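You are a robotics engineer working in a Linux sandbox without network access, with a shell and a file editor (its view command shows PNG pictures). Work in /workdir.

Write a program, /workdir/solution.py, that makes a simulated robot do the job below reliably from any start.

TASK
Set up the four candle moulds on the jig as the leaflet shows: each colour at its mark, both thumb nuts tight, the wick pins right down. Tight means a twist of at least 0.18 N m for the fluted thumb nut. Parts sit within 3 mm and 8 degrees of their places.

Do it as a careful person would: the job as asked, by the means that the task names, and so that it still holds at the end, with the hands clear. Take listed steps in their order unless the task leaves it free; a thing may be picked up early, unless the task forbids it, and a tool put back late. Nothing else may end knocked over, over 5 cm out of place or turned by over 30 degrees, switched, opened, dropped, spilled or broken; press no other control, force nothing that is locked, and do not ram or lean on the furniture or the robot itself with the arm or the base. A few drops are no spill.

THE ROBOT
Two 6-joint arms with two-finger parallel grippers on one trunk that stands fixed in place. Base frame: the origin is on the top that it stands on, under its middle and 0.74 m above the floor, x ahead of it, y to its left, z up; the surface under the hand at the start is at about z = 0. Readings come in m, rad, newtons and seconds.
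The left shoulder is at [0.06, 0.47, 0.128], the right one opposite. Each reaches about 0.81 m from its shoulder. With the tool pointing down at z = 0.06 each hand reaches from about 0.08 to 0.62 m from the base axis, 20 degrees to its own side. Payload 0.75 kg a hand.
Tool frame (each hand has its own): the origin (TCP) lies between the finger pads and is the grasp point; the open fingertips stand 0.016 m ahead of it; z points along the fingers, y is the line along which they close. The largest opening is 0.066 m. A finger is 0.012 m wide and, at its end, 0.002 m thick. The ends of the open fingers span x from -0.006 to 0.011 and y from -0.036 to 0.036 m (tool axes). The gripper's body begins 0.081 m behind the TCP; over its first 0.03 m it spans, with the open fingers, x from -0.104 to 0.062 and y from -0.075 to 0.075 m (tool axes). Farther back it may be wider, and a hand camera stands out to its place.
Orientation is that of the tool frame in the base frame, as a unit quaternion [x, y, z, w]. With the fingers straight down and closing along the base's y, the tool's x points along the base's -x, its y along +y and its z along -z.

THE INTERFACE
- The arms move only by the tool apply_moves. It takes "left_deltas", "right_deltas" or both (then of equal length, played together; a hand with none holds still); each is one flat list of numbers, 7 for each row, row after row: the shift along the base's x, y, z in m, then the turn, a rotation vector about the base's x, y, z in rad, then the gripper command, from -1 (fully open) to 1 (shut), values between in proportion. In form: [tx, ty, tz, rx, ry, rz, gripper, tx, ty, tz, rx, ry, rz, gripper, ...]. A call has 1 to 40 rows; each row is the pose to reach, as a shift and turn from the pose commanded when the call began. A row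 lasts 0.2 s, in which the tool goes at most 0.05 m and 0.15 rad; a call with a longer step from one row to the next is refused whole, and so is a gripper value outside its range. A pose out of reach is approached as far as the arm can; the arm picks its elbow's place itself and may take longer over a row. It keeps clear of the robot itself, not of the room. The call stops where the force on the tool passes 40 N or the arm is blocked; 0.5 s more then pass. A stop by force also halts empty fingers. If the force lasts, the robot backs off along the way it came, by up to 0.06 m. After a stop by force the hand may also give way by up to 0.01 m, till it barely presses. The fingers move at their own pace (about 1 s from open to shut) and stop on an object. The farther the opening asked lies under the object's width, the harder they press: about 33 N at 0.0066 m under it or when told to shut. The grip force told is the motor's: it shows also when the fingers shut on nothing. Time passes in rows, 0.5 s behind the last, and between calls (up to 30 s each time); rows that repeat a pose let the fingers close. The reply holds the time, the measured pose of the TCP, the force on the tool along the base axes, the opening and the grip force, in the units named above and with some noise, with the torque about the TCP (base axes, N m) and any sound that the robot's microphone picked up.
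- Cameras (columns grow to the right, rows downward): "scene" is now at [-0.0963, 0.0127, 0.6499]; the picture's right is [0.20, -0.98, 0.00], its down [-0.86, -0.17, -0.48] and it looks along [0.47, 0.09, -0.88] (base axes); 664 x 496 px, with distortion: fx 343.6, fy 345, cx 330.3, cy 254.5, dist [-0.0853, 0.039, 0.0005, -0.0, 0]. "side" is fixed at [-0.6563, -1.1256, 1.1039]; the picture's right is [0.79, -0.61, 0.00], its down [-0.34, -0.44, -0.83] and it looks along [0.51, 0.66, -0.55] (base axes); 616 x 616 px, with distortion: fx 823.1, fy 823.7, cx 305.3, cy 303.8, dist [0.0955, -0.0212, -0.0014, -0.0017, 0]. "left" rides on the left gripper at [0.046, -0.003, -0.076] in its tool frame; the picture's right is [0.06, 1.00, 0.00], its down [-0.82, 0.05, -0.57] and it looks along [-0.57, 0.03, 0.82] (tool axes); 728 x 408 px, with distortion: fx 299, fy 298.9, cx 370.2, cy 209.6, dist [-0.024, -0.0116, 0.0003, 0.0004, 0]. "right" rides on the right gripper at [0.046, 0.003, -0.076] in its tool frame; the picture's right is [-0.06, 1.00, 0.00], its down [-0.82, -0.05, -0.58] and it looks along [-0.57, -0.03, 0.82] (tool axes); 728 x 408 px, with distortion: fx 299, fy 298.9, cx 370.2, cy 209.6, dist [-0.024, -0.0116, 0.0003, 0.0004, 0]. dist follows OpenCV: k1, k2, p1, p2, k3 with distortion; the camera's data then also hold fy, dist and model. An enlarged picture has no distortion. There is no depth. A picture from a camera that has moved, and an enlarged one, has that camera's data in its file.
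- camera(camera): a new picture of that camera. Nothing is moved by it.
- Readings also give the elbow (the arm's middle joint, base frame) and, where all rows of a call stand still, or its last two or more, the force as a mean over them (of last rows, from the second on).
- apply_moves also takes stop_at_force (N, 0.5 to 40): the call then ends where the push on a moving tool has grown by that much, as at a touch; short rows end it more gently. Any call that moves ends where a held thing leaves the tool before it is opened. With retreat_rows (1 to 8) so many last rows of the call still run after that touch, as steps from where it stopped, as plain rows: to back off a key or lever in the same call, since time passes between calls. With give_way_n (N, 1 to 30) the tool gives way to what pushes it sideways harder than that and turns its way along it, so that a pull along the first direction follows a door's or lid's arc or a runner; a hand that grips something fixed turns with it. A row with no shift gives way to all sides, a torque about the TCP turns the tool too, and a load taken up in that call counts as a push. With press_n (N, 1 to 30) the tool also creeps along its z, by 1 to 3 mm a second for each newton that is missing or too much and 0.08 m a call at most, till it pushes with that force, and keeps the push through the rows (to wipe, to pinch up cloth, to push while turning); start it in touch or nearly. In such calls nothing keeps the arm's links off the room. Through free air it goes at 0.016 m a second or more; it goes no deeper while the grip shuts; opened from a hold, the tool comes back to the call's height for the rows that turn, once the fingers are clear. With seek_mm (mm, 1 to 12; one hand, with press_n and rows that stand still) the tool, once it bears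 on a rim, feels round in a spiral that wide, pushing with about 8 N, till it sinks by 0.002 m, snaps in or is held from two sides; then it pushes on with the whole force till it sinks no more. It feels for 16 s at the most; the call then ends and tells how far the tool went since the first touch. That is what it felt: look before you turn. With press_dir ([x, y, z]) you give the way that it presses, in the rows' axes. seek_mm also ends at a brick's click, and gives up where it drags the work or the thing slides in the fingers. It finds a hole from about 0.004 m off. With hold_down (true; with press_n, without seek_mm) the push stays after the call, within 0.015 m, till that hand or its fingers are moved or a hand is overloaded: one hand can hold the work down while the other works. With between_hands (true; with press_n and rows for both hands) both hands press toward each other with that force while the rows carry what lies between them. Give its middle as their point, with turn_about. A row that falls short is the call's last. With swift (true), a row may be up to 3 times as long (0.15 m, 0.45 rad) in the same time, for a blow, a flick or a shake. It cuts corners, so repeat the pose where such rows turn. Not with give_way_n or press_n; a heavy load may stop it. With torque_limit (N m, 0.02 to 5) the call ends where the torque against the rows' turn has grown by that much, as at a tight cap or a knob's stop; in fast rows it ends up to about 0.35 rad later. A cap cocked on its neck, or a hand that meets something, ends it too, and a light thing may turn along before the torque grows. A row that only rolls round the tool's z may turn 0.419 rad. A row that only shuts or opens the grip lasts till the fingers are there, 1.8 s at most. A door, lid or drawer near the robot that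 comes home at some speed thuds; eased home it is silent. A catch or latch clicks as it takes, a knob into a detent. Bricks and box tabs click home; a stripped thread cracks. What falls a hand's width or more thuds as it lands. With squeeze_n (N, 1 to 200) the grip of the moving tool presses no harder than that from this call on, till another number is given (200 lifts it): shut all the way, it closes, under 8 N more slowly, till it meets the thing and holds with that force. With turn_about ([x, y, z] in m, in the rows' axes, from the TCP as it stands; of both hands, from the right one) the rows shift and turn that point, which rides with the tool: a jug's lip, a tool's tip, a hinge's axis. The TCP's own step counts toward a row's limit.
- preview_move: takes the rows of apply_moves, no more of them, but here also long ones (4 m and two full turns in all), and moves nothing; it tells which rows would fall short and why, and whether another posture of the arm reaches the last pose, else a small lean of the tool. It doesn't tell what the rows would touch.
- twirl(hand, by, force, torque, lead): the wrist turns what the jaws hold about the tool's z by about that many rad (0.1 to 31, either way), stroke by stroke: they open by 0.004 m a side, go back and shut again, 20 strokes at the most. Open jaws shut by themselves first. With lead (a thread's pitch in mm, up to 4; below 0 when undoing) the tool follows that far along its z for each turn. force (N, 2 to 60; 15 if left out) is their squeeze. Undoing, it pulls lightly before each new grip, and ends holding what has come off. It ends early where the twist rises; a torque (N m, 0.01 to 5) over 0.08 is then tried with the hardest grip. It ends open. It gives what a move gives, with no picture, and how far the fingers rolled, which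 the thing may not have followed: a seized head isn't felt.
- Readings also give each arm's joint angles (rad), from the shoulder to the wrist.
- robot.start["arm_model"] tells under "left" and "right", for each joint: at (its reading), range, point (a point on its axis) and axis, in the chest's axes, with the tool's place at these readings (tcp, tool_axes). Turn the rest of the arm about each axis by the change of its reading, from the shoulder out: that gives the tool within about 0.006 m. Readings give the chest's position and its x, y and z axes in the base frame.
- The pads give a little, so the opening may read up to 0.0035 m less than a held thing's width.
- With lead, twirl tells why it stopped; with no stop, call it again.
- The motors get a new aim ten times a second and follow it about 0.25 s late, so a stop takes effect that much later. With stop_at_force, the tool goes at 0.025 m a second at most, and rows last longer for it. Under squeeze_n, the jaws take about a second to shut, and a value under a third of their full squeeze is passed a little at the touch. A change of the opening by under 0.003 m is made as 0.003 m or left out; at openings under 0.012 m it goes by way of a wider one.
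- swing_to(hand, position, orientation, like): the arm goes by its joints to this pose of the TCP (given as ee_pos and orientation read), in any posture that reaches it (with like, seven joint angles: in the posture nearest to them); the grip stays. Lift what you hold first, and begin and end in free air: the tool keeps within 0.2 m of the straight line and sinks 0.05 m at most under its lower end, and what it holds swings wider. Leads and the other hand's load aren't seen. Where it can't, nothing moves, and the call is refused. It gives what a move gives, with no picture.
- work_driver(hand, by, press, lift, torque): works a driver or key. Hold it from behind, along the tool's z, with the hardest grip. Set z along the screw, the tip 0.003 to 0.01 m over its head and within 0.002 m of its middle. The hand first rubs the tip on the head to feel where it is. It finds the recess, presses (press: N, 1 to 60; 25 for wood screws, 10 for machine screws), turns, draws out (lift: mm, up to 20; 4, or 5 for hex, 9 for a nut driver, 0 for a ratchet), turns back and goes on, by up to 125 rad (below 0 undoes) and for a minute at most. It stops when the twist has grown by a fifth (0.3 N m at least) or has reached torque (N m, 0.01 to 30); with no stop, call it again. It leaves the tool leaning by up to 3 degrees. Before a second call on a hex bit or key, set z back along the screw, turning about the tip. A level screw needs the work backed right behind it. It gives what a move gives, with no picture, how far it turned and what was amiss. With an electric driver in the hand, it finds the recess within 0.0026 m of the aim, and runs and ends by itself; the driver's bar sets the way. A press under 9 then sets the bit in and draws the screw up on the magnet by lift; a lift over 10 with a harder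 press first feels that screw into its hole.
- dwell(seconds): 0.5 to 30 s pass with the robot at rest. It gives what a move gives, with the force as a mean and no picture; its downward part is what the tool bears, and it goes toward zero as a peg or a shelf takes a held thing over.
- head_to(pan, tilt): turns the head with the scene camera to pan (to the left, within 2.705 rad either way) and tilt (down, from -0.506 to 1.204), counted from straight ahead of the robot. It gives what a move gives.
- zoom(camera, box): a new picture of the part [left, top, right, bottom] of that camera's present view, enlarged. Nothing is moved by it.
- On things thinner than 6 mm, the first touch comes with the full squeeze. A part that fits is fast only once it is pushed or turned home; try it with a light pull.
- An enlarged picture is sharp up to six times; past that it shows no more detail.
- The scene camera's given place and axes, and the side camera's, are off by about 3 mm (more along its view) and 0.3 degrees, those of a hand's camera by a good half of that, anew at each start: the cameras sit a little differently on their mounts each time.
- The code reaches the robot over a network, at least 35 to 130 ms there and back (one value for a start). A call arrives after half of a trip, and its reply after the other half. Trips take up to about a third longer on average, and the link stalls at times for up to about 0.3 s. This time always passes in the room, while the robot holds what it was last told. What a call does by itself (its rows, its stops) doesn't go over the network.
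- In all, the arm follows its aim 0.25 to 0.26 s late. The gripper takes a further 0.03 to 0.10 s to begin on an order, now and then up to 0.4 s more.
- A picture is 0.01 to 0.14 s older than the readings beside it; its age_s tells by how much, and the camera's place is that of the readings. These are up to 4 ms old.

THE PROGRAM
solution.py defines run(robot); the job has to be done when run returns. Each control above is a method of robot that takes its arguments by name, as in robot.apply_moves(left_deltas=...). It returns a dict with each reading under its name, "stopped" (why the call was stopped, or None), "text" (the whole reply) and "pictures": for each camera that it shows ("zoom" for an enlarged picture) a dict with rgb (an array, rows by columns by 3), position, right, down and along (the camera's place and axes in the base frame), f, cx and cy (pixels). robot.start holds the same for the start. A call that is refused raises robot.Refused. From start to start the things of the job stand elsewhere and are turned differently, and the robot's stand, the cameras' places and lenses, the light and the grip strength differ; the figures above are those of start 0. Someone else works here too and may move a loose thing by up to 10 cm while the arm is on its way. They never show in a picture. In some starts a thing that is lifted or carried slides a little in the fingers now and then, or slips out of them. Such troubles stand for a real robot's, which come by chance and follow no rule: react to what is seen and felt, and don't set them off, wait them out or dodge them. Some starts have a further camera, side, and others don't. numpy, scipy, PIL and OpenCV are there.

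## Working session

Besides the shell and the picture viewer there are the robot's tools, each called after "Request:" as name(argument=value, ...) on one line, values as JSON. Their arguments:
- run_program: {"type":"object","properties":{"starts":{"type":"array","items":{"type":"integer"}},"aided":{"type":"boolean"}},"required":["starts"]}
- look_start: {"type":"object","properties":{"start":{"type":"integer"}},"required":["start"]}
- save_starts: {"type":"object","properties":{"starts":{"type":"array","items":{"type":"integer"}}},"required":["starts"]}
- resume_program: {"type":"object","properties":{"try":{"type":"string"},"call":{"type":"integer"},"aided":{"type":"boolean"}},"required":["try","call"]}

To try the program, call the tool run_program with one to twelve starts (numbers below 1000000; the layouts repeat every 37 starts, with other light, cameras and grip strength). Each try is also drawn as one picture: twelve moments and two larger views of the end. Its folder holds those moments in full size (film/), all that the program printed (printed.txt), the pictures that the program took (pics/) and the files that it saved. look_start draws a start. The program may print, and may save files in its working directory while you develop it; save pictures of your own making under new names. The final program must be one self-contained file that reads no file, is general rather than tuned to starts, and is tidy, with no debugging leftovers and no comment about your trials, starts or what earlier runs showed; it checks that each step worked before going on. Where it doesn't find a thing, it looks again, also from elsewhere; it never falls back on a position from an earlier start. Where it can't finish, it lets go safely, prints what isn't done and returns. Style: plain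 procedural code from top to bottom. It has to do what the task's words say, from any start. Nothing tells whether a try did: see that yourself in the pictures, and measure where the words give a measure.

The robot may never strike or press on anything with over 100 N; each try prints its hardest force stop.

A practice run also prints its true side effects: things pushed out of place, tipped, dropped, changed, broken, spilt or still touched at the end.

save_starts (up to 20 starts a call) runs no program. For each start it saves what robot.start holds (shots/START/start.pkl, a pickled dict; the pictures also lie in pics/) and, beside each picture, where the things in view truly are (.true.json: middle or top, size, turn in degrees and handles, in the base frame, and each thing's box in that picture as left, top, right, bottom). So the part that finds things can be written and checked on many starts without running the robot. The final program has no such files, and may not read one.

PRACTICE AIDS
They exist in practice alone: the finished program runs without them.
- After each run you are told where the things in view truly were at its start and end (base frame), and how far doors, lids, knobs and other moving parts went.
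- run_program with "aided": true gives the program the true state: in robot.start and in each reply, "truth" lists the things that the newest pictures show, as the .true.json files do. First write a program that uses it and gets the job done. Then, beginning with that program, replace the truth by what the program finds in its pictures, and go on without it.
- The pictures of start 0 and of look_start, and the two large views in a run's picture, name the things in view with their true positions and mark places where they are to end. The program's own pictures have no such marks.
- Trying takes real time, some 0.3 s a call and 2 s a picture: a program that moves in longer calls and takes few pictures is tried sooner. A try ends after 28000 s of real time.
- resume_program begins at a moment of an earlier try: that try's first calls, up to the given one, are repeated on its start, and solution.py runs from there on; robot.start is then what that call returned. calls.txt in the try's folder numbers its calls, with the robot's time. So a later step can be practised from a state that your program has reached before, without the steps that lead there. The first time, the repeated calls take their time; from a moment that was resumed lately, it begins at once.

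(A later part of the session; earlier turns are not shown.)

```bash
cd /workdir; cat src/c_parts* src/d_fit*
```

```text
# ---------------------------------------------------------------- the kit (mm)

COLOURS = ("pink", "teal", "yellow", "purple")
SIDES = dict(zip(COLOURS, (0, 4, 6, 8)))
BORE = dict(zip(COLOURS, (18.95, 16.0, 18.0, 18.5)))
STATION_Y = dict(zip(COLOURS, (128, 38, -38, -128)))
STUD_Y = (83, -83)
PLATE_TOP, SPIGOT_TOP, STUD_TOP = 16, 34, 130
SEAT_Z = {"seal": 16, "tube": 24, "cap": 87, "bar": 101, "nut": 111, "pin": 22}
HEIGHT = {"seal": 8, "tube": 70, "cap": 23, "bar": 10, "nut": 16, "pin": 108}
REVERSIBLE = ("seal", "tube", "bar")
RACK_TOP, RACK_PITCH, PIN_FOOT = 40, 40, 4.5


def jig_model():
    model = new_model()
    add_solid(model, 4, (43.5, 168.5), 0, PLATE_TOP)
    add_rim(model, 4, (44.4, 169.4), PLATE_TOP - 0.4)
    for colour in COLOURS:
        sides, half, at = SIDES[colour], BORE[colour] - 0.5, (0, STATION_Y[colour])
        spigot = new_model()
        add_prism(spigot, sides, half, PLATE_TOP, SPIGOT_TOP - 2)
        add_solid(spigot, sides, half - 2, PLATE_TOP, SPIGOT_TOP, bore=6.4)
        add_rim(spigot, sides, half - 2, SPIGOT_TOP)
        add_rim(spigot, sides, 6.4, SPIGOT_TOP)
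        add_model(model, spigot, make_pose([0, at[1] * MM, 0], rot_z(90 * DEG)))
        add_rim(model, 4, (4, 15), PLATE_TOP + 0.2, (-38.1, at[1]))
    for y in STUD_Y:
        add_solid(model, 0, 3.8, PLATE_TOP, STUD_TOP - 1, (0, y))
        add_flanks(model, 0, 3.8, PLATE_TOP, STUD_TOP - 1.5, (0, y))
        add_rim(model, 0, 3.6, STUD_TOP - 0.6, (0, y))
        add_rim(model, 0, 3.8, PLATE_TOP, (0, y))
    return model


def part_model(kind, colour=None):
    """A part with its origin in the middle of its foot."""
    model, sides, bore = new_model(), SIDES.get(colour), BORE.get(colour)
    if kind == "seal":
        add_prism(model, sides, bore + 7.9, 0.4, 7.6, bore=bore + 0.15)
    elif kind == "tube":
        add_prism(model, sides, bore + 3.3, 0.4, 69.6, bore=bore - 0.15)
    elif kind == "cap":
        add_solid(model, sides, bore + 4.9, 6.6, 13.6, bore=bore - 4.6)
        add_flanks(model, sides, bore + 4.9, 6.6, 13.6)
        for half, z in ((bore + 4.9, 6.6), (bore + 4.9, 13.6), (bore - 4.6, 13.6)):
            add_rim(model, sides, half, z)
        add_solid(model, sides, bore - 0.6, 0.4, 6.6, bore=bore - 4.6)
        for half in (bore - 0.8, bore - 4.6):
            add_rim(model, sides, half, 0.3)
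        add_solid(model, 0, 6.2, 0, 22.4)
        add_flanks(model, 0, 6.25, 13.6, 22)
        add_rim(model, 0, 6.25, 22.5)
        add_rim(model, 0, 3.8, 22.9)
    elif kind == "bar":
        add_prism(model, 4, (57.9, 10), 0.4, 9.9)
        for x, radius in ((-45, 6.85), (0, 4.4), (45, 6.85)):
            for z in (0.4, 9.9):
                add_rim(model, 0, radius, z, (x, 0))
    elif kind == "nut":
        add_prism(model, 12, 14.4, 5.8, 15.3)
        add_rim(model, 0, 4.2, 15.6)
        add_prism(model, 0, 8.8, 0.3, 5.8)
        add_rim(model, 0, 4.2, 0.2)
    else:
        model["black"] = True
        add_prism(model, 0, 8.8, 91, 106)
        add_rim(model, 0, 6.95, 108.2)
        add_solid(model, 0, 1.95, 2.5, 91)
        add_flanks(model, 0, 1.95, 2.5, 91)
        add_solid(model, 0, 1.2, 0.2, 2.5)
        add_rim(model, 0, 1.2, 0.2)
    return model


# ---------------------------------------------------------------- pictures and model fitting

def make_view(picture, pose=None):
    """A picture with its lens and its camera's pose, which is the one read unless another is given."""
    u, _, vt = np.linalg.svd(np.c_[picture["right"], picture["down"], picture["along"]])
    read = make_pose(picture["position"], u @ vt)
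    return {"rgb": np.asarray(picture["rgb"], np.float32), "read": read, "pose": read if pose is None else pose,
            "f": np.array([picture["f"], picture.get("fy", picture["f"])]),
            "centre": np.array([picture["cx"], picture["cy"]]),
            "dist": np.array(picture.get("dist", np.zeros(5)), float), "cache": {}}


def project(view, points):
    """Pixels of points of the base frame; those behind the camera land far outside the picture."""
    local = carry(inverse(view["pose"]), points)
    xy = local[..., :2] / np.maximum(local[..., 2:], 1e-4)
    x, y = xy[..., 0], xy[..., 1]
    r2 = np.minimum(x * x + y * y, 3.0)
    k1, k2, p1, p2 = view["dist"][:4]
    s = 1 + k1 * r2 + k2 * r2 * r2
    bent = np.stack([x * s + 2 * p1 * x * y + p2 * (r2 + 2 * x * x), y * s + p1 * (r2 + 2 * y * y) + 2 * p2 * x * y], -1)
    return bent * view["f"] + view["centre"]


def onto_level(view, pixels, z):
    """Where the rays through these pixels meet the level z."""
    K = np.array([[view["f"][0], 0, view["centre"][0]], [0, view["f"][1], view["centre"][1]], [0, 0, 1]])
    xy = cv2.undistortPoints(np.array(pixels, float).reshape(-1, 1, 2), K, view["dist"])[:, 0]
    rays = np.c_[xy, np.ones(len(xy))] @ view["pose"][:3, :3].T
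    eye = view["pose"][:3, 3]
    return eye + rays * (z - eye[2]) / np.minimum(rays[:, 2:], -1e-3)


def in_frame(view, pixels, margin=3):
    size = np.array(view["rgb"].shape[1::-1])
    return ((pixels > margin) & (pixels < size - 1 - margin)).all(-1)


def span_inside(planes, points, rays):
    """The stretch of each ray (0 at its point, 1 at the eye) that lies inside a convex body."""
    rate = rays @ planes[:, :3].T
    t = (planes[:, 3] - points @ planes[:, :3].T) / np.where(np.abs(rate) < 1e-12, 1e-12, rate)
    return np.where(rate < -1e-12, t, -9).max(1), np.where(rate >= -1e-12, t, 9).min(1)


def unhidden(eye, points, bodies):
    """Which points the eye sees past the bodies, each a (model, pose)."""
    seen = np.ones(len(points), bool)
    for model, pose in bodies:
        back = inverse(pose)
        for planes, hole in model["solids"]:
            index = np.flatnonzero(seen)
            local = carry(back, points[index])
            rays = carry(back, eye) - local
            first, last = span_inside(planes, local, rays)
            first, last = np.maximum(first, 0), np.minimum(last, 1)
            blocked = last > first
            if hole is not None and blocked.any():
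                into, out = span_inside(hole, local, rays)
                blocked &= (into > first) | (out < last)
            seen[index[blocked]] = False
    return seen


def outline(model, pose, eye):
    """Points and tangents of a model's edges in the base frame, with its cylinders' outlines as the eye sees them."""
    points, tangents = [model["points"]], [model["tangents"]]
    local = carry(inverse(pose), eye)
    for x, y, r, z0, z1 in model["barrels"]:
        toward = np.arctan2(local[1] - y, local[0] - x)
        spread = np.arccos(min(1, r / max(1e-6, np.hypot(local[0] - x, local[1] - y))))
        count = max(2, int((z1 - z0) / (2.17 * MM)))
        z = z0 + (z1 - z0) * (np.arange(count) + 0.75) / (count + 0.5)
        for a in (toward - spread, toward + spread):
            points.append(np.c_[np.full(count, x + r * np.cos(a)), np.full(count, y + r * np.sin(a)), z])
            tangents.append(np.tile([0, 0, 1.0], (count, 1)))
    return carry(pose, np.vstack(points)), np.vstack(tangents) @ pose[:3, :3].T


def showing(model, pose, eye):
    """The edges that make a step in a picture: of a black thing, only those that have no more of it behind them."""
    points, tangents = outline(model, pose, eye)
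    shows = unhidden(eye, 2 * points - eye, [(model, pose)] if model["black"] else [])
    return points[shows], tangents[shows]


def edges_in_view(view, bodies, others=()):
    """The visible edge points of the bodies: in space, in pixels, and their normals in the picture."""
    eye = view["pose"][:3, 3]
    points, tangents = map(np.vstack, zip(*(showing(model, pose, eye) for model, pose in bodies)))
    index = np.flatnonzero(in_frame(view, project(view, points)))
    index = index[unhidden(eye, points[index], list(bodies) + list(others))]
    points = points[index]
    pixels = project(view, points)
    along = project(view, points + 1e-4 * tangents[index]) - pixels
    along /= length(along)[:, None] + 1e-12
    return points, pixels, np.c_[-along[:, 1], along[:, 0]]


def smoothed(view, sigma):
    if sigma not in view["cache"]:
        view["cache"][sigma] = cv2.GaussianBlur(40 * np.log(view["rgb"] + 40), (0, 0), sigma)
    return view["cache"][sigma]


def sample(image, pixels):
    return cv2.remap(image, pixels.astype(np.float32), None, cv2.INTER_LINEAR, borderMode=cv2.BORDER_REPLICATE)


def edge_peaks(view, pixels, normals, reach):
    """Across each edge point, the places (px) and the strengths of the colour steps within reach."""
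    offsets = np.arange(-np.ceil(reach) - 2, np.ceil(reach) + 2.5)
    across = pixels[:, None] + offsets[None, :, None] * normals[:, None]
    along = np.c_[normals[:, 1], -normals[:, 0]][:, None]
    profile = sum(sample(smoothed(view, 0.8), across + k * along) for k in (-2, -1, 0, 1, 2)) / 5
    step = length(profile[:, 2:] - profile[:, :-2]) / 2
    a, b, c = step[:, :-2], step[:, 1:-1], step[:, 2:]
    peak = (b >= a) & (b > c)
    place = offsets[2:-2] + np.where(peak, 0.5 * (a - c) / np.minimum(a - 2 * b + c, -1e-6), 0)
    return place, np.where(peak, b * b / (b * b + 1.2 ** 2), 0)


def pixel_rates(view, points, normals, pivot):
    """How far each edge point moves along its normal (px) for each shift of its body and turn about the pivot."""
    here = project(view, points)
    rate = np.stack([((project(view, points + 1e-5 * e) - here) * normals).sum(1) for e in np.eye(3)], 1) / 1e-5
    return np.c_[rate, np.cross(points - pivot, rate)]


def fit_edges(views, bodies, spread, others=(), pivot=None, reaches=(8, 4, 2), expected=None):
    """Moves the bodies as one until their edges lie on the pictures' edges.

    spread gives how far they may be off (shift, then turn about the pivot) from where they are, or from where the
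    motion expected puts them. Returns the motion, the share of edge points that found an edge, and the covariance.
    """
    pivot = bodies[0][1][:3, 3] if pivot is None else pivot
    prior = np.diag(1 / np.square(spread)) if np.ndim(spread) == 1 else np.linalg.inv(spread)
    anchor = make_pose(pivot) if expected is None else expected @ make_pose(pivot)
    motion, share, weight = np.eye(4), 0.0, prior
    for reach in reaches:
        moved = [(model, motion @ pose) for model, pose in bodies]
        found = [edges_in_view(view, moved, others) for view in views]
        found = [(view,) + f for view, f in zip(views, found) if len(f[0]) > 3]
        if not found:
            return motion, 0.0, np.linalg.inv(prior)
        centre = carry(motion, pivot)
        J = np.vstack([pixel_rates(view, points, normals, centre) for view, points, _, normals in found])
        peaks = [edge_peaks(view, pixels, normals, reach) for view, _, pixels, normals in found]
        place, strength = np.vstack([p[0] for p in peaks]), np.vstack([p[1] for p in peaks])
        off, x = gap(motion @ make_pose(pivot), anchor), np.zeros(6)
        for width in np.geomspace(reach / 2, max(0.6, reach / 5), 6):
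            fit = strength * np.exp(-0.5 * np.square((place - (J @ x)[:, None]) / width))
            w = fit.sum(1) / (fit.sum(1) + 0.25) / max(1.0, width) ** 2 / 4
            aim = (fit * place).sum(1) / (fit.sum(1) + 1e-9)
            weight = J.T @ (J * w[:, None]) + prior
            x = np.linalg.solve(weight, J.T @ (w * aim) - prior @ off)
        share = np.mean(((np.abs(place - (J @ x)[:, None]) < 1.2) * strength).max(1) > 0.25)
        motion = nudged(motion, x, centre)
    return motion, share, np.linalg.inv(weight)


def evidence(view, body, others=()):
    """How much of a body's edges (px) lies on clear edges of the picture, less half of what does not."""
    _, pixels, normals = edges_in_view(view, [body], others)
    if len(pixels) < 4:
        return 0.0
    stretch = np.minimum(cKDTree(pixels).query(pixels, 2)[0][:, 1], 8)
    place, strength = edge_peaks(view, pixels, normals, 2)
    return float(stretch @ (1.5 * (np.exp(-0.5 * np.square(place / 1.2)) * strength).max(1) - 0.5))


def edge_energy(view, sigma):
    """For each pixel, its colour gradient as a doubled-angle vector that saturates at clear edges."""
    if ("energy", sigma) not in view["cache"]:
        image = smoothed(view, sigma)
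        gx, gy = cv2.Sobel(image, -1, 1, 0, scale=sigma / 8), cv2.Sobel(image, -1, 0, 1, scale=sigma / 8)
        xx, yy, xy = (gx * gx).sum(2), (gy * gy).sum(2), (gx * gy).sum(2)
        view["cache"]["energy", sigma] = np.dstack([xx - yy, 2 * xy]) / (xx + yy + 2.5 ** 2)[..., None]
    return view["cache"]["energy", sigma]


def best_shift(view, pixels, normals, reach, sigma):
    """The shift in the picture (px, up to reach) that lays these edge points best on edges, and how well."""
    energy = np.pad(edge_energy(view, sigma), ((reach, reach), (reach, reach), (0, 0)))
    doubled = np.c_[normals[:, 0] ** 2 - normals[:, 1] ** 2, 2 * normals[:, 0] * normals[:, 1]].astype(np.float32)
    stride, size = max(1, int(sigma)), 2 * reach + 1
    score = np.zeros(energy[:size:stride, :size:stride, 0].shape, np.float32)
    for (u, v), d in zip(np.rint(pixels).astype(int), doubled):
        score += np.maximum(energy[v:v + size:stride, u:u + size:stride] @ d, 0)
    row, column = np.unravel_index(score.argmax(), score.shape)
    return np.array([column, row]) * stride - reach, score.max() / max(len(pixels), 20)
```

```bash
cd /workdir; cat src/e_arm* src/f_hand*
```

```text
# ---------------------------------------------------------------- the arms

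HANDS = ("left", "right")
SHOULDER = {"left": np.array([0.06, 0.47, 0.128]), "right": np.array([0.06, -0.47, 0.128])}
SIGNS = {"left": np.array([-1, 1, 1, -1, 1, -1]), "right": np.ones(6)}
UPPER_ARM, FOREARM, WRIST_TO_TCP, BEND = 0.30594, 0.300, 0.1997, 0.1974
LOWEST = np.array([-2.6, -1.7, 0.62, -2.6, 0.3, -2.98])
HIGHEST = np.array([2.6, 1.15, 2.72, 2.6, 2.15, 2.98])
SAG_AND_FRICTION = np.array([[0, 3.0], [-22.8, 17.6], [-5.6, 8.5], [0, 3.5], [0, 4.6], [0, 3.0]]) * 1e-3
SCATTER = np.array([2, 2.8, 4, 2, 3.3, 2.5]) * 1e-3
FULL_OPEN = 66 * MM
LOCAL_DOUBT = np.r_[[1.2 * MM] * 3, [0.25 * DEG] * 3]
ERROR_DOUBT = np.r_[[0.03] * 6, [5 * MM] * 3, [0.015] * 3, [0.7 * MM] * 3, [0.003] * 3, 0.05, 0.05, 0.1, 0.1, LOCAL_DOUBT]

cell = {}
arms = {}


class Trouble(Exception):
    """A step has gone wrong and has to be begun again."""


def attitude(heading, tilt=0.0, cant=0.0):
    """Fingers down, the hand camera looking toward the heading, the fingertips swung that way by the tilt and aside by the cant."""
    return rot_z(heading) @ rot_of([cant, 0, 0]) @ rot_y(-tilt) @ np.diag([-1.0, 1, -1])


def forward(hand, q):
    """The tool's pose at these joint angles, and its Jacobian."""
    waist = rot_z(q[0])
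    forearm = waist @ rot_y(q[1] + q[2])
    rolled = forearm @ rot_z(q[3])
    R = rolled @ rot_y(q[4]) @ rot_z(q[5])
    elbow = SHOULDER[hand] + waist @ rot_y(q[1] + BEND)[:, 2] * UPPER_ARM
    wrist = elbow + forearm[:, 2] * FOREARM
    p = wrist + R[:, 2] * WRIST_TO_TCP
    axes = np.array([[0, 0, 1.0], waist[:, 1], waist[:, 1], forearm[:, 2], rolled[:, 1], R[:, 2]])
    hinges = np.array([SHOULDER[hand], SHOULDER[hand], elbow, wrist, wrist, wrist])
    return make_pose(p, R), np.vstack([np.cross(axes, p - hinges).T, axes.T])


def backward(hand, T, roll=0.0):
    """The joint angles for a pose, with the wrist's roll nearest to the one given; out of reach the arm is straight."""
    w = T[:3, 3] - T[:3, 2] * WRIST_TO_TCP - SHOULDER[hand]
    waist = np.arctan2(w[1], w[0])
    bend = np.arccos(np.clip((w @ w - UPPER_ARM ** 2 - FOREARM ** 2) / (2 * UPPER_ARM * FOREARM), -1, 1))
    raised = np.arctan2(length(w[:2]), w[2]) - np.arctan2(FOREARM * np.sin(bend), UPPER_ARM + FOREARM * np.cos(bend))
    M = (rot_z(waist) @ rot_y(raised + bend)).T @ T[:3, :3]
    return np.array([waist, raised - BEND, bend + BEND, np.arctan2(M[1, 2], M[0, 2]), np.arccos(np.clip(M[2, 2], -1, 1)),
                     roll + wrap(np.arctan2(M[2, 1], -M[2, 0]) - roll)])


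def margin_of(q):
    return min((q - LOWEST).min(), (HIGHEST - q).min())


def about(offset):
    """Takes a shift and turn about one point to the same motion about a point that lies offset from it."""
    M = np.eye(6)
    M[:3, 3:] = np.cross(offset, np.eye(3))
    return M


def error_basis(hand, q):
    """How the true tool pose follows from joint offsets, the arm's mount, the tool's mount, sag and a local rest."""
    T, J = forward(hand, q)
    out = length((T[:3, 3] - 0.15 * T[:3, 2] - SHOULDER[hand])[:2])
    sag = np.c_[J[:, 1] * (out - 0.45), J[:, 2] * (np.sin(q[1] + q[2]) - 1), J[:, 3] * J[2, 3], J[:, 4] * J[2, 4]]
    return np.hstack([J, about(T[:3, 3] - SHOULDER[hand]), np.kron(np.eye(2), T[:3, :3]), sag, np.eye(6)])


def tool_pose(hand, q=None):
    """Where the tool truly is at these joint readings, as far as the pictures have told."""
    q, error = arms[hand]["q"] if q is None else q, arms[hand]["error"]
    return nudged(forward(hand, q + error[:6])[0], error_basis(hand, q)[:, 6:] @ error[6:])


def joints_for(hand, T, roll=0.0):
    """The joint readings at which the tool truly has this pose."""
    error = arms[hand]["error"]
    q = backward(hand, T, roll)
    for _ in range(2):
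        q = backward(hand, nudged(T, -error_basis(hand, q)[:, 6:] @ error[6:]), roll) - error[:6]
    return q


def take_readings(reply):
    for hand, arm in arms.items():
        q = np.array(reply[hand + "_joint angles"])[[0, 1, 3, 4, 5, 6]] * SIGNS[hand]
        T, J = forward(hand, q)
        read = make_pose(reply[hand + "_ee_pos"], Rotation.from_quat(reply[hand + "_orientation"]).as_matrix())
        weighed = J.T / np.square([0.1 * MM] * 3 + [0.0007] * 3)
        arm["q"] = q + np.linalg.solve(weighed @ J + np.eye(6) / 0.0006 ** 2, weighed @ gap(read, T))
        arm["width"], arm["squeeze"] = reply[hand + "_width"], reply[hand + "_grip_force"]
        arm["twist"] = -read[:3, 2] @ reply[hand + "_torque"]
    return reply


def set_up_arms(start):
    for hand in HANDS:
        arms[hand] = {"error": np.zeros(len(ERROR_DOUBT)), "doubt": np.diag(ERROR_DOUBT ** 2), "opening": FULL_OPEN,
                      "lag": np.zeros((6, 2)), "lag doubt": np.array([np.diag([0.7, 0.4]) * s * s for s in SCATTER]),
                      "holds": None, "in step": False, "knows jig": False}
    take_readings(start)
    for hand, arm in arms.items():
        arm["command"], arm["looked at"] = arm["q"].copy(), arm["q"].copy()
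        arm["eye"] = inverse(forward(hand, arm["q"])[0]) @ make_view(start["pictures"][hand])["read"]


def lag_at(hand, q):
    """For each joint, how far its command must be ahead for the weight, and for friction either way."""
    out = UPPER_ARM * np.sin(q[1] + BEND) + FOREARM * np.sin(q[1] + q[2])
    return SAG_AND_FRICTION + arms[hand]["lag"] + np.outer(np.eye(6)[1], [-0.056, 0.038]) * (out - 0.45)


def lose_command(hand):
    """After a call that ends where it likes, the command is taken to lie where the arm has come to rest."""
    arms[hand]["command"], arms[hand]["in step"] = arms[hand]["q"].copy(), False


def regain_command(hand):
    """In free air, an absolute move to about where the tool is makes its commanded pose known again."""
    arm = arms[hand]
    command = np.clip(arm["q"] + lag_at(hand, arm["q"]) @ [1, 0], LOWEST, HIGHEST)
    T, like = forward(hand, command)[0], np.insert(arm["q"] * SIGNS[hand], 2, 0)
    try:
        take_readings(cell["robot"].swing_to(hand=hand, position=T[:3, 3].tolist(), like=like.tolist(),
                                             orientation=Rotation.from_matrix(T[:3, :3]).as_quat().tolist()))
        arm["command"], arm["in step"] = command, True
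    except cell["robot"].Refused:
        pass


def send(hand, commands, turn=0.13, **options):
    """Plays joint commands, in as many rows and calls as they need; a row turns by no more than turn."""
    arm, rows, last = arms[hand], [], arms[hand]["command"]
    for command in commands:
        step = gap(forward(hand, command)[0], forward(hand, last)[0])
        count = max(length(step[:3]) / 0.044, length(step[3:]) / turn, np.abs(command - last).max() / turn)
        rows += list(np.linspace(last, command, int(count) + 2)[1:])
        last = command
    grip = float(np.clip(1 - 2 * arm["opening"] / FULL_OPEN, -1, 1))
    while rows:
        count = 40 if np.abs(np.array(rows[:40]) - arm["command"]).sum(1).max() < 2.8 else 16
        part, rows = rows[:count], rows[count:]
        start = forward(hand, arm["command"])[0]
        deltas = [float(v) for q in part for v in np.r_[gap(forward(hand, q)[0], start), grip]]
        reply = take_readings(cell["robot"].apply_moves(**{hand + "_deltas": deltas}, **options))
        arm["command"] = part[-1]
        if reply["stopped"]:
            lose_command(hand)
            raise Trouble(f"the {hand} arm was stopped: {reply['stopped']}")


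def drive(hand, path, free=True):
    """Leads the joints through these readings; each command is ahead by what weight and friction hold back.

    Moves through free air teach how much that is.
    """
    arm, commands = arms[hand], []
    last, way, run = arm["q"], np.zeros(6), np.zeros(6)
    for q in path:
        moves = np.abs(q - last) > np.where(way * (q - last) > 0, 0, 0.001)
        turned = moves & (np.sign(q - last) != way)
        run = np.where(turned, 0, run) + moves * np.abs(q - last)
        way, last = np.where(moves, np.sign(q - last), way), np.where(moves, q, last)
        commands.append(last + (lag_at(hand, last) * np.c_[np.ones(6), way]).sum(1))
    send(hand, commands)
    if free and arm["in step"]:
        for j in np.flatnonzero(run > 0.006):
            H, P = np.array([1, way[j]]), arm["lag doubt"][j] + np.diag([0.02, 0.004]) * SCATTER[j] ** 2
            gain = P @ H / (H @ P @ H + SCATTER[j] ** 2)
            arm["lag"][j] += gain * np.clip(last[j] - arm["q"][j], -3 * SCATTER[j], 3 * SCATTER[j])
            arm["lag doubt"][j] = P - np.outer(gain, H @ P)


def relax(hand):
    """Takes the push off the tool where it stands."""
    drive(hand, [arms[hand]["q"]], free=False)


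def set_fingers(hand, opening, **options):
    relax(hand)
    arms[hand]["opening"] = float(np.clip(opening, 0, FULL_OPEN))
    send(hand, [arms[hand]["command"]], **options)


def glide(hand, goal, step=0.02, free=True):
    """Moves the tool along a straight line, by about step metres a row."""
    start, path = tool_pose(hand), [arms[hand]["q"]]
    way = gap(goal, start)
    for s in np.linspace(0, 1, int(max(length(way[:3]) / step, length(way[3:]) / 0.12)) + 2)[1:]:
        path.append(joints_for(hand, nudged(start, s * way), path[-1][5]))
    if margin_of(path[-1]) < -0.06:
        raise Trouble(f"the {hand} arm does not reach that far")
    drive(hand, path[1:], free=free)


def eased(hand, T, roll=0.0):
    """The joints for a pose in passing; where the arm does not reach it, the tool leans outward until it does."""
    out = T[:3, 3] - SHOULDER[hand]
    axis = np.array([out[1], -out[0], 0]) / length(out[:2])
    for lean in np.arange(0, 60, 2) * DEG:
        q = joints_for(hand, nudged(T, np.r_[0, 0, 0, lean * axis]), roll)
        if q[2] > LOWEST[2] and q[4] < HIGHEST[4]:
            break
    return q


def along_line(hand, start, end, roll):
    """The joints along a straight way on which the tool does not turn."""
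    way = end[:3, 3] - start[:3, 3]
    return [eased(hand, shifted(start, s * way), roll) for s in np.linspace(0, 1, int(length(way) / 0.03) + 2)]


def raised(T, height):
    """The pose taken up to a height, and further if the back of a tilted hand hangs lower than its fingertips."""
    overhang = max(0.112 * T[2, 0] + 0.108 * T[2, 2], 0)
    return shifted(T, [0, 0, max(height + overhang - T[2, 3], 0)])


def roomy(T):
    """The pose moved away from tall things until the hand can turn freely."""
    tall = np.vstack([cell.get("big things", np.zeros((0, 3))), [[0.02, 0, 1], [0, 0.02, 1], [0, -0.02, 1]]])
    tall = tall[tall[:, 2] > 0.2, :2]
    for _ in range(3):
        away = T[:2, 3] - tall[length(T[:2, 3] - tall).argmin()]
        T = shifted(T, np.r_[away * max(0.145 / length(away) - 1, 0), 0])
    return T


def way_out(hand, T, roll, height):
    """The joints along the way from a pose straight up to a height, and on to where the hand can turn."""
    top = raised(T, height)
    return along_line(hand, T, top, roll) + along_line(hand, top, roomy(top), roll)[1:]


def travel(hand, goal, height):
    """Takes the tool up to a height, across, and down to the goal."""
    up = way_out(hand, tool_pose(hand), arms[hand]["q"][5], height)
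    if not arms[hand]["in step"]:
        drive(hand, up[1:])
        regain_command(hand)
        up = up[-1:] * 2
    down = way_out(hand, goal, joints_for(hand, goal)[5], height)[::-1]
    across = np.linspace(up[-1], down[0], int(np.abs(down[0] - up[-1]).max() / 0.1) + 2)[1:-1]
    across = [eased(hand, roomy(raised(tool_pose(hand, q), height)), q[5]) for q in across]
    drive(hand, up[1:] + up[-1:] + across + down[:1] + down)


def park(hand):
    """Takes the hand out to its own side, clear of the work and of the head camera's view."""
    goal = make_pose(SHOULDER[hand] + [0.21, 0, 0.172], attitude(0))
    if length(tool_pose(hand)[:3, 3] - goal[:3, 3]) > 0.04:
        travel(hand, goal, 0.2)


# ---------------------------------------------------------------- the hands and their cameras

TIP = 16 * MM


def add_hull(model, points):
    planes = np.unique(np.round(ConvexHull(np.array(points) * MM).equations, 6), axis=0)
    model["solids"].append((planes * [1, 1, 1, -1], None))
    model["corners"] += [np.array(p) * MM for p in points if p[2] < 0]


@functools.cache
def hand_model(opening):
    """The gripper in the tool frame (opening in mm): its bulk, and the edges of the fingers that its camera sees."""
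    model, half = dict(new_model(), corners=[]), opening / 2
    for s in (-1, 1):
        add_line(model, (8.2, s * (half + 2.6), 15.9), (15.6, s * (half + 17.3), -20))
        add_line(model, (8.2, s * (half + 0.1), 15.9), (-1.5, s * (half + 0.1), 15.9))
        add_line(model, (-1.5, s * (half + 0.1), 15.9), (-19, s * (half + 4.8), -35))
        add_hull(model, [(x, s * (half + y), z) for xs, ys, z in (
            ((-4, 9), (-0.4, 3), 16.5), ((-14, 17), (2, 19), -20), ((-27, 28), (4, 28), -54), ((-25, 25), (2, 28), -81))
            for x in xs for y in ys])
    for xs, ys, zs in (((-27, 23), (-76, 76), (-112, -80)), ((20, 60), (-11, 11), (-98, -79)),
                       ((-112, -58), (-23, 23), (-145, -92)), ((-60, 30), (-30, 30), (-230, -108))):
        add_hull(model, [(x, y, z) for x in xs for y in ys for z in zs])
    return model


def hand_body(hand, pose=None):
    return hand_model(round(arms[hand]["width"] / MM)), tool_pose(hand) if pose is None else pose


def snap(hand):
    """A picture of the hand's camera, placed by what is known of the arm."""
    view = make_view(cell["robot"].camera(camera=hand)["pictures"][hand])
    view["pose"] = tool_pose(hand) @ arms[hand]["eye"]
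    return view


def find_fingers(hand, views):
    """Finds how the camera sits on the hand, from where it sees the open fingers."""
    fingers, eye = dict(hand_model(66), solids=[]), arms[hand]["eye"]
    brightest = np.max([view["rgb"].max(2) for view in views], 0)
    view = dict(views[0], pose=eye, cache={}, rgb=np.repeat(np.clip(brightest, 30, 160)[..., None], 3, 2))
    motion, share, _ = fit_edges([view], [(fingers, np.eye(4))], [2 * MM] * 3 + [0.003] * 3, pivot=eye[:3, 3],
                                 reaches=(24, 16, 8, 4, 2))
    if share > 0.6:
        arms[hand]["eye"] = inverse(motion) @ eye
    return share > 0.6


def arm_doubt(hand):
    """The covariance of the tool's pose; what was learnt locally fades as the arm moves on."""
    arm = arms[hand]
    keep = np.exp(-length((arm["q"] - arm["looked at"]) * [1, 1, 1, 0.5, 0.5, 0.3]) / 0.4 - 0.02)
    scale = np.r_[np.ones(len(ERROR_DOUBT) - 6), [keep] * 6]
    arm["doubt"] = arm["doubt"] * np.outer(scale, scale) + np.diag(ERROR_DOUBT ** 2 * (1 - scale ** 2))
    arm["error"], arm["looked at"] = arm["error"] * scale, arm["q"].copy()
    B = error_basis(hand, arm["q"])
    return B @ arm["doubt"] @ B.T


def learn_pose(hand, motion, prior, cov):
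    """Takes in a fit that had to move the room by this motion: in truth the tool is off by its inverse."""
    arm, B = arms[hand], error_basis(hand, arms[hand]["q"])
    before = tool_pose(hand)
    gain = arm["doubt"] @ B.T @ np.linalg.inv(prior)
    step = gain @ gap(inverse(motion) @ before, before)
    arm["error"] = arm["error"] + step
    arm["doubt"] = arm["doubt"] - gain @ (prior - cov) @ gain.T
    arm["error"][-6:] += gap(nudged(before, B @ step), tool_pose(hand))


def turned_onto(view, bodies, others, reach, rolls):
    """The motion about the camera that lays the bodies' edges best on the picture's, by search."""
    eye, axes, best = view["pose"][:3, 3], view["pose"][:3, :3], (-1, np.eye(4))
    for roll in rolls:
        motion = nudged(np.eye(4), np.r_[0, 0, 0, roll * axes[:, 2]], eye)
        _, pixels, normals = edges_in_view(view, [(model, motion @ pose) for model, pose in bodies], others)
        if len(pixels) > 20:
            shift, score = best_shift(view, pixels, normals, reach, 2.0)
            a, b = (axes @ np.r_[(pixels.mean(0) + s - view["centre"]) / view["f"], 1] for s in (0, shift))
            if score > best[0]:
                best = score, nudged(motion, np.r_[0, 0, 0, np.cross(a / length(a), b / length(b))], eye)
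    return best[1]


def take_bearings(hand, view, bodies, others):
    """Corrects what is known of the arm from things of known place in its picture; tells how well they fitted."""
    prior, tool = arm_doubt(hand), tool_pose(hand)
    view["pose"] = tool @ arms[hand]["eye"]
    others = others + [hand_body(hand)]
    rough = np.sqrt(np.trace(prior[3:, 3:])) > 1.5 * DEG
    best = (0, None, None)
    for reach in (44,) if rough else (0, 20):
        guess = turned_onto(view, bodies, others, reach, np.arange(-6, 7, 2) * DEG * rough if rough else [0]) if reach else np.eye(4)
        motion, share, cov = fit_edges([view], [(model, guess @ pose) for model, pose in bodies], prior, others, tool[:3, 3],
                                       (16, 12, 8, 6, 4, 2, 2) if rough else (8, 6, 4, 2, 2), inverse(guess))
        best = max(best, (share, motion @ guess, cov), key=lambda fit: fit[0])
        if share > 0.6:
            break
    if best[0] > 0.45:
        learn_pose(hand, best[1], prior, best[2])
        view["pose"] = tool_pose(hand) @ arms[hand]["eye"]
    return best[0]
```

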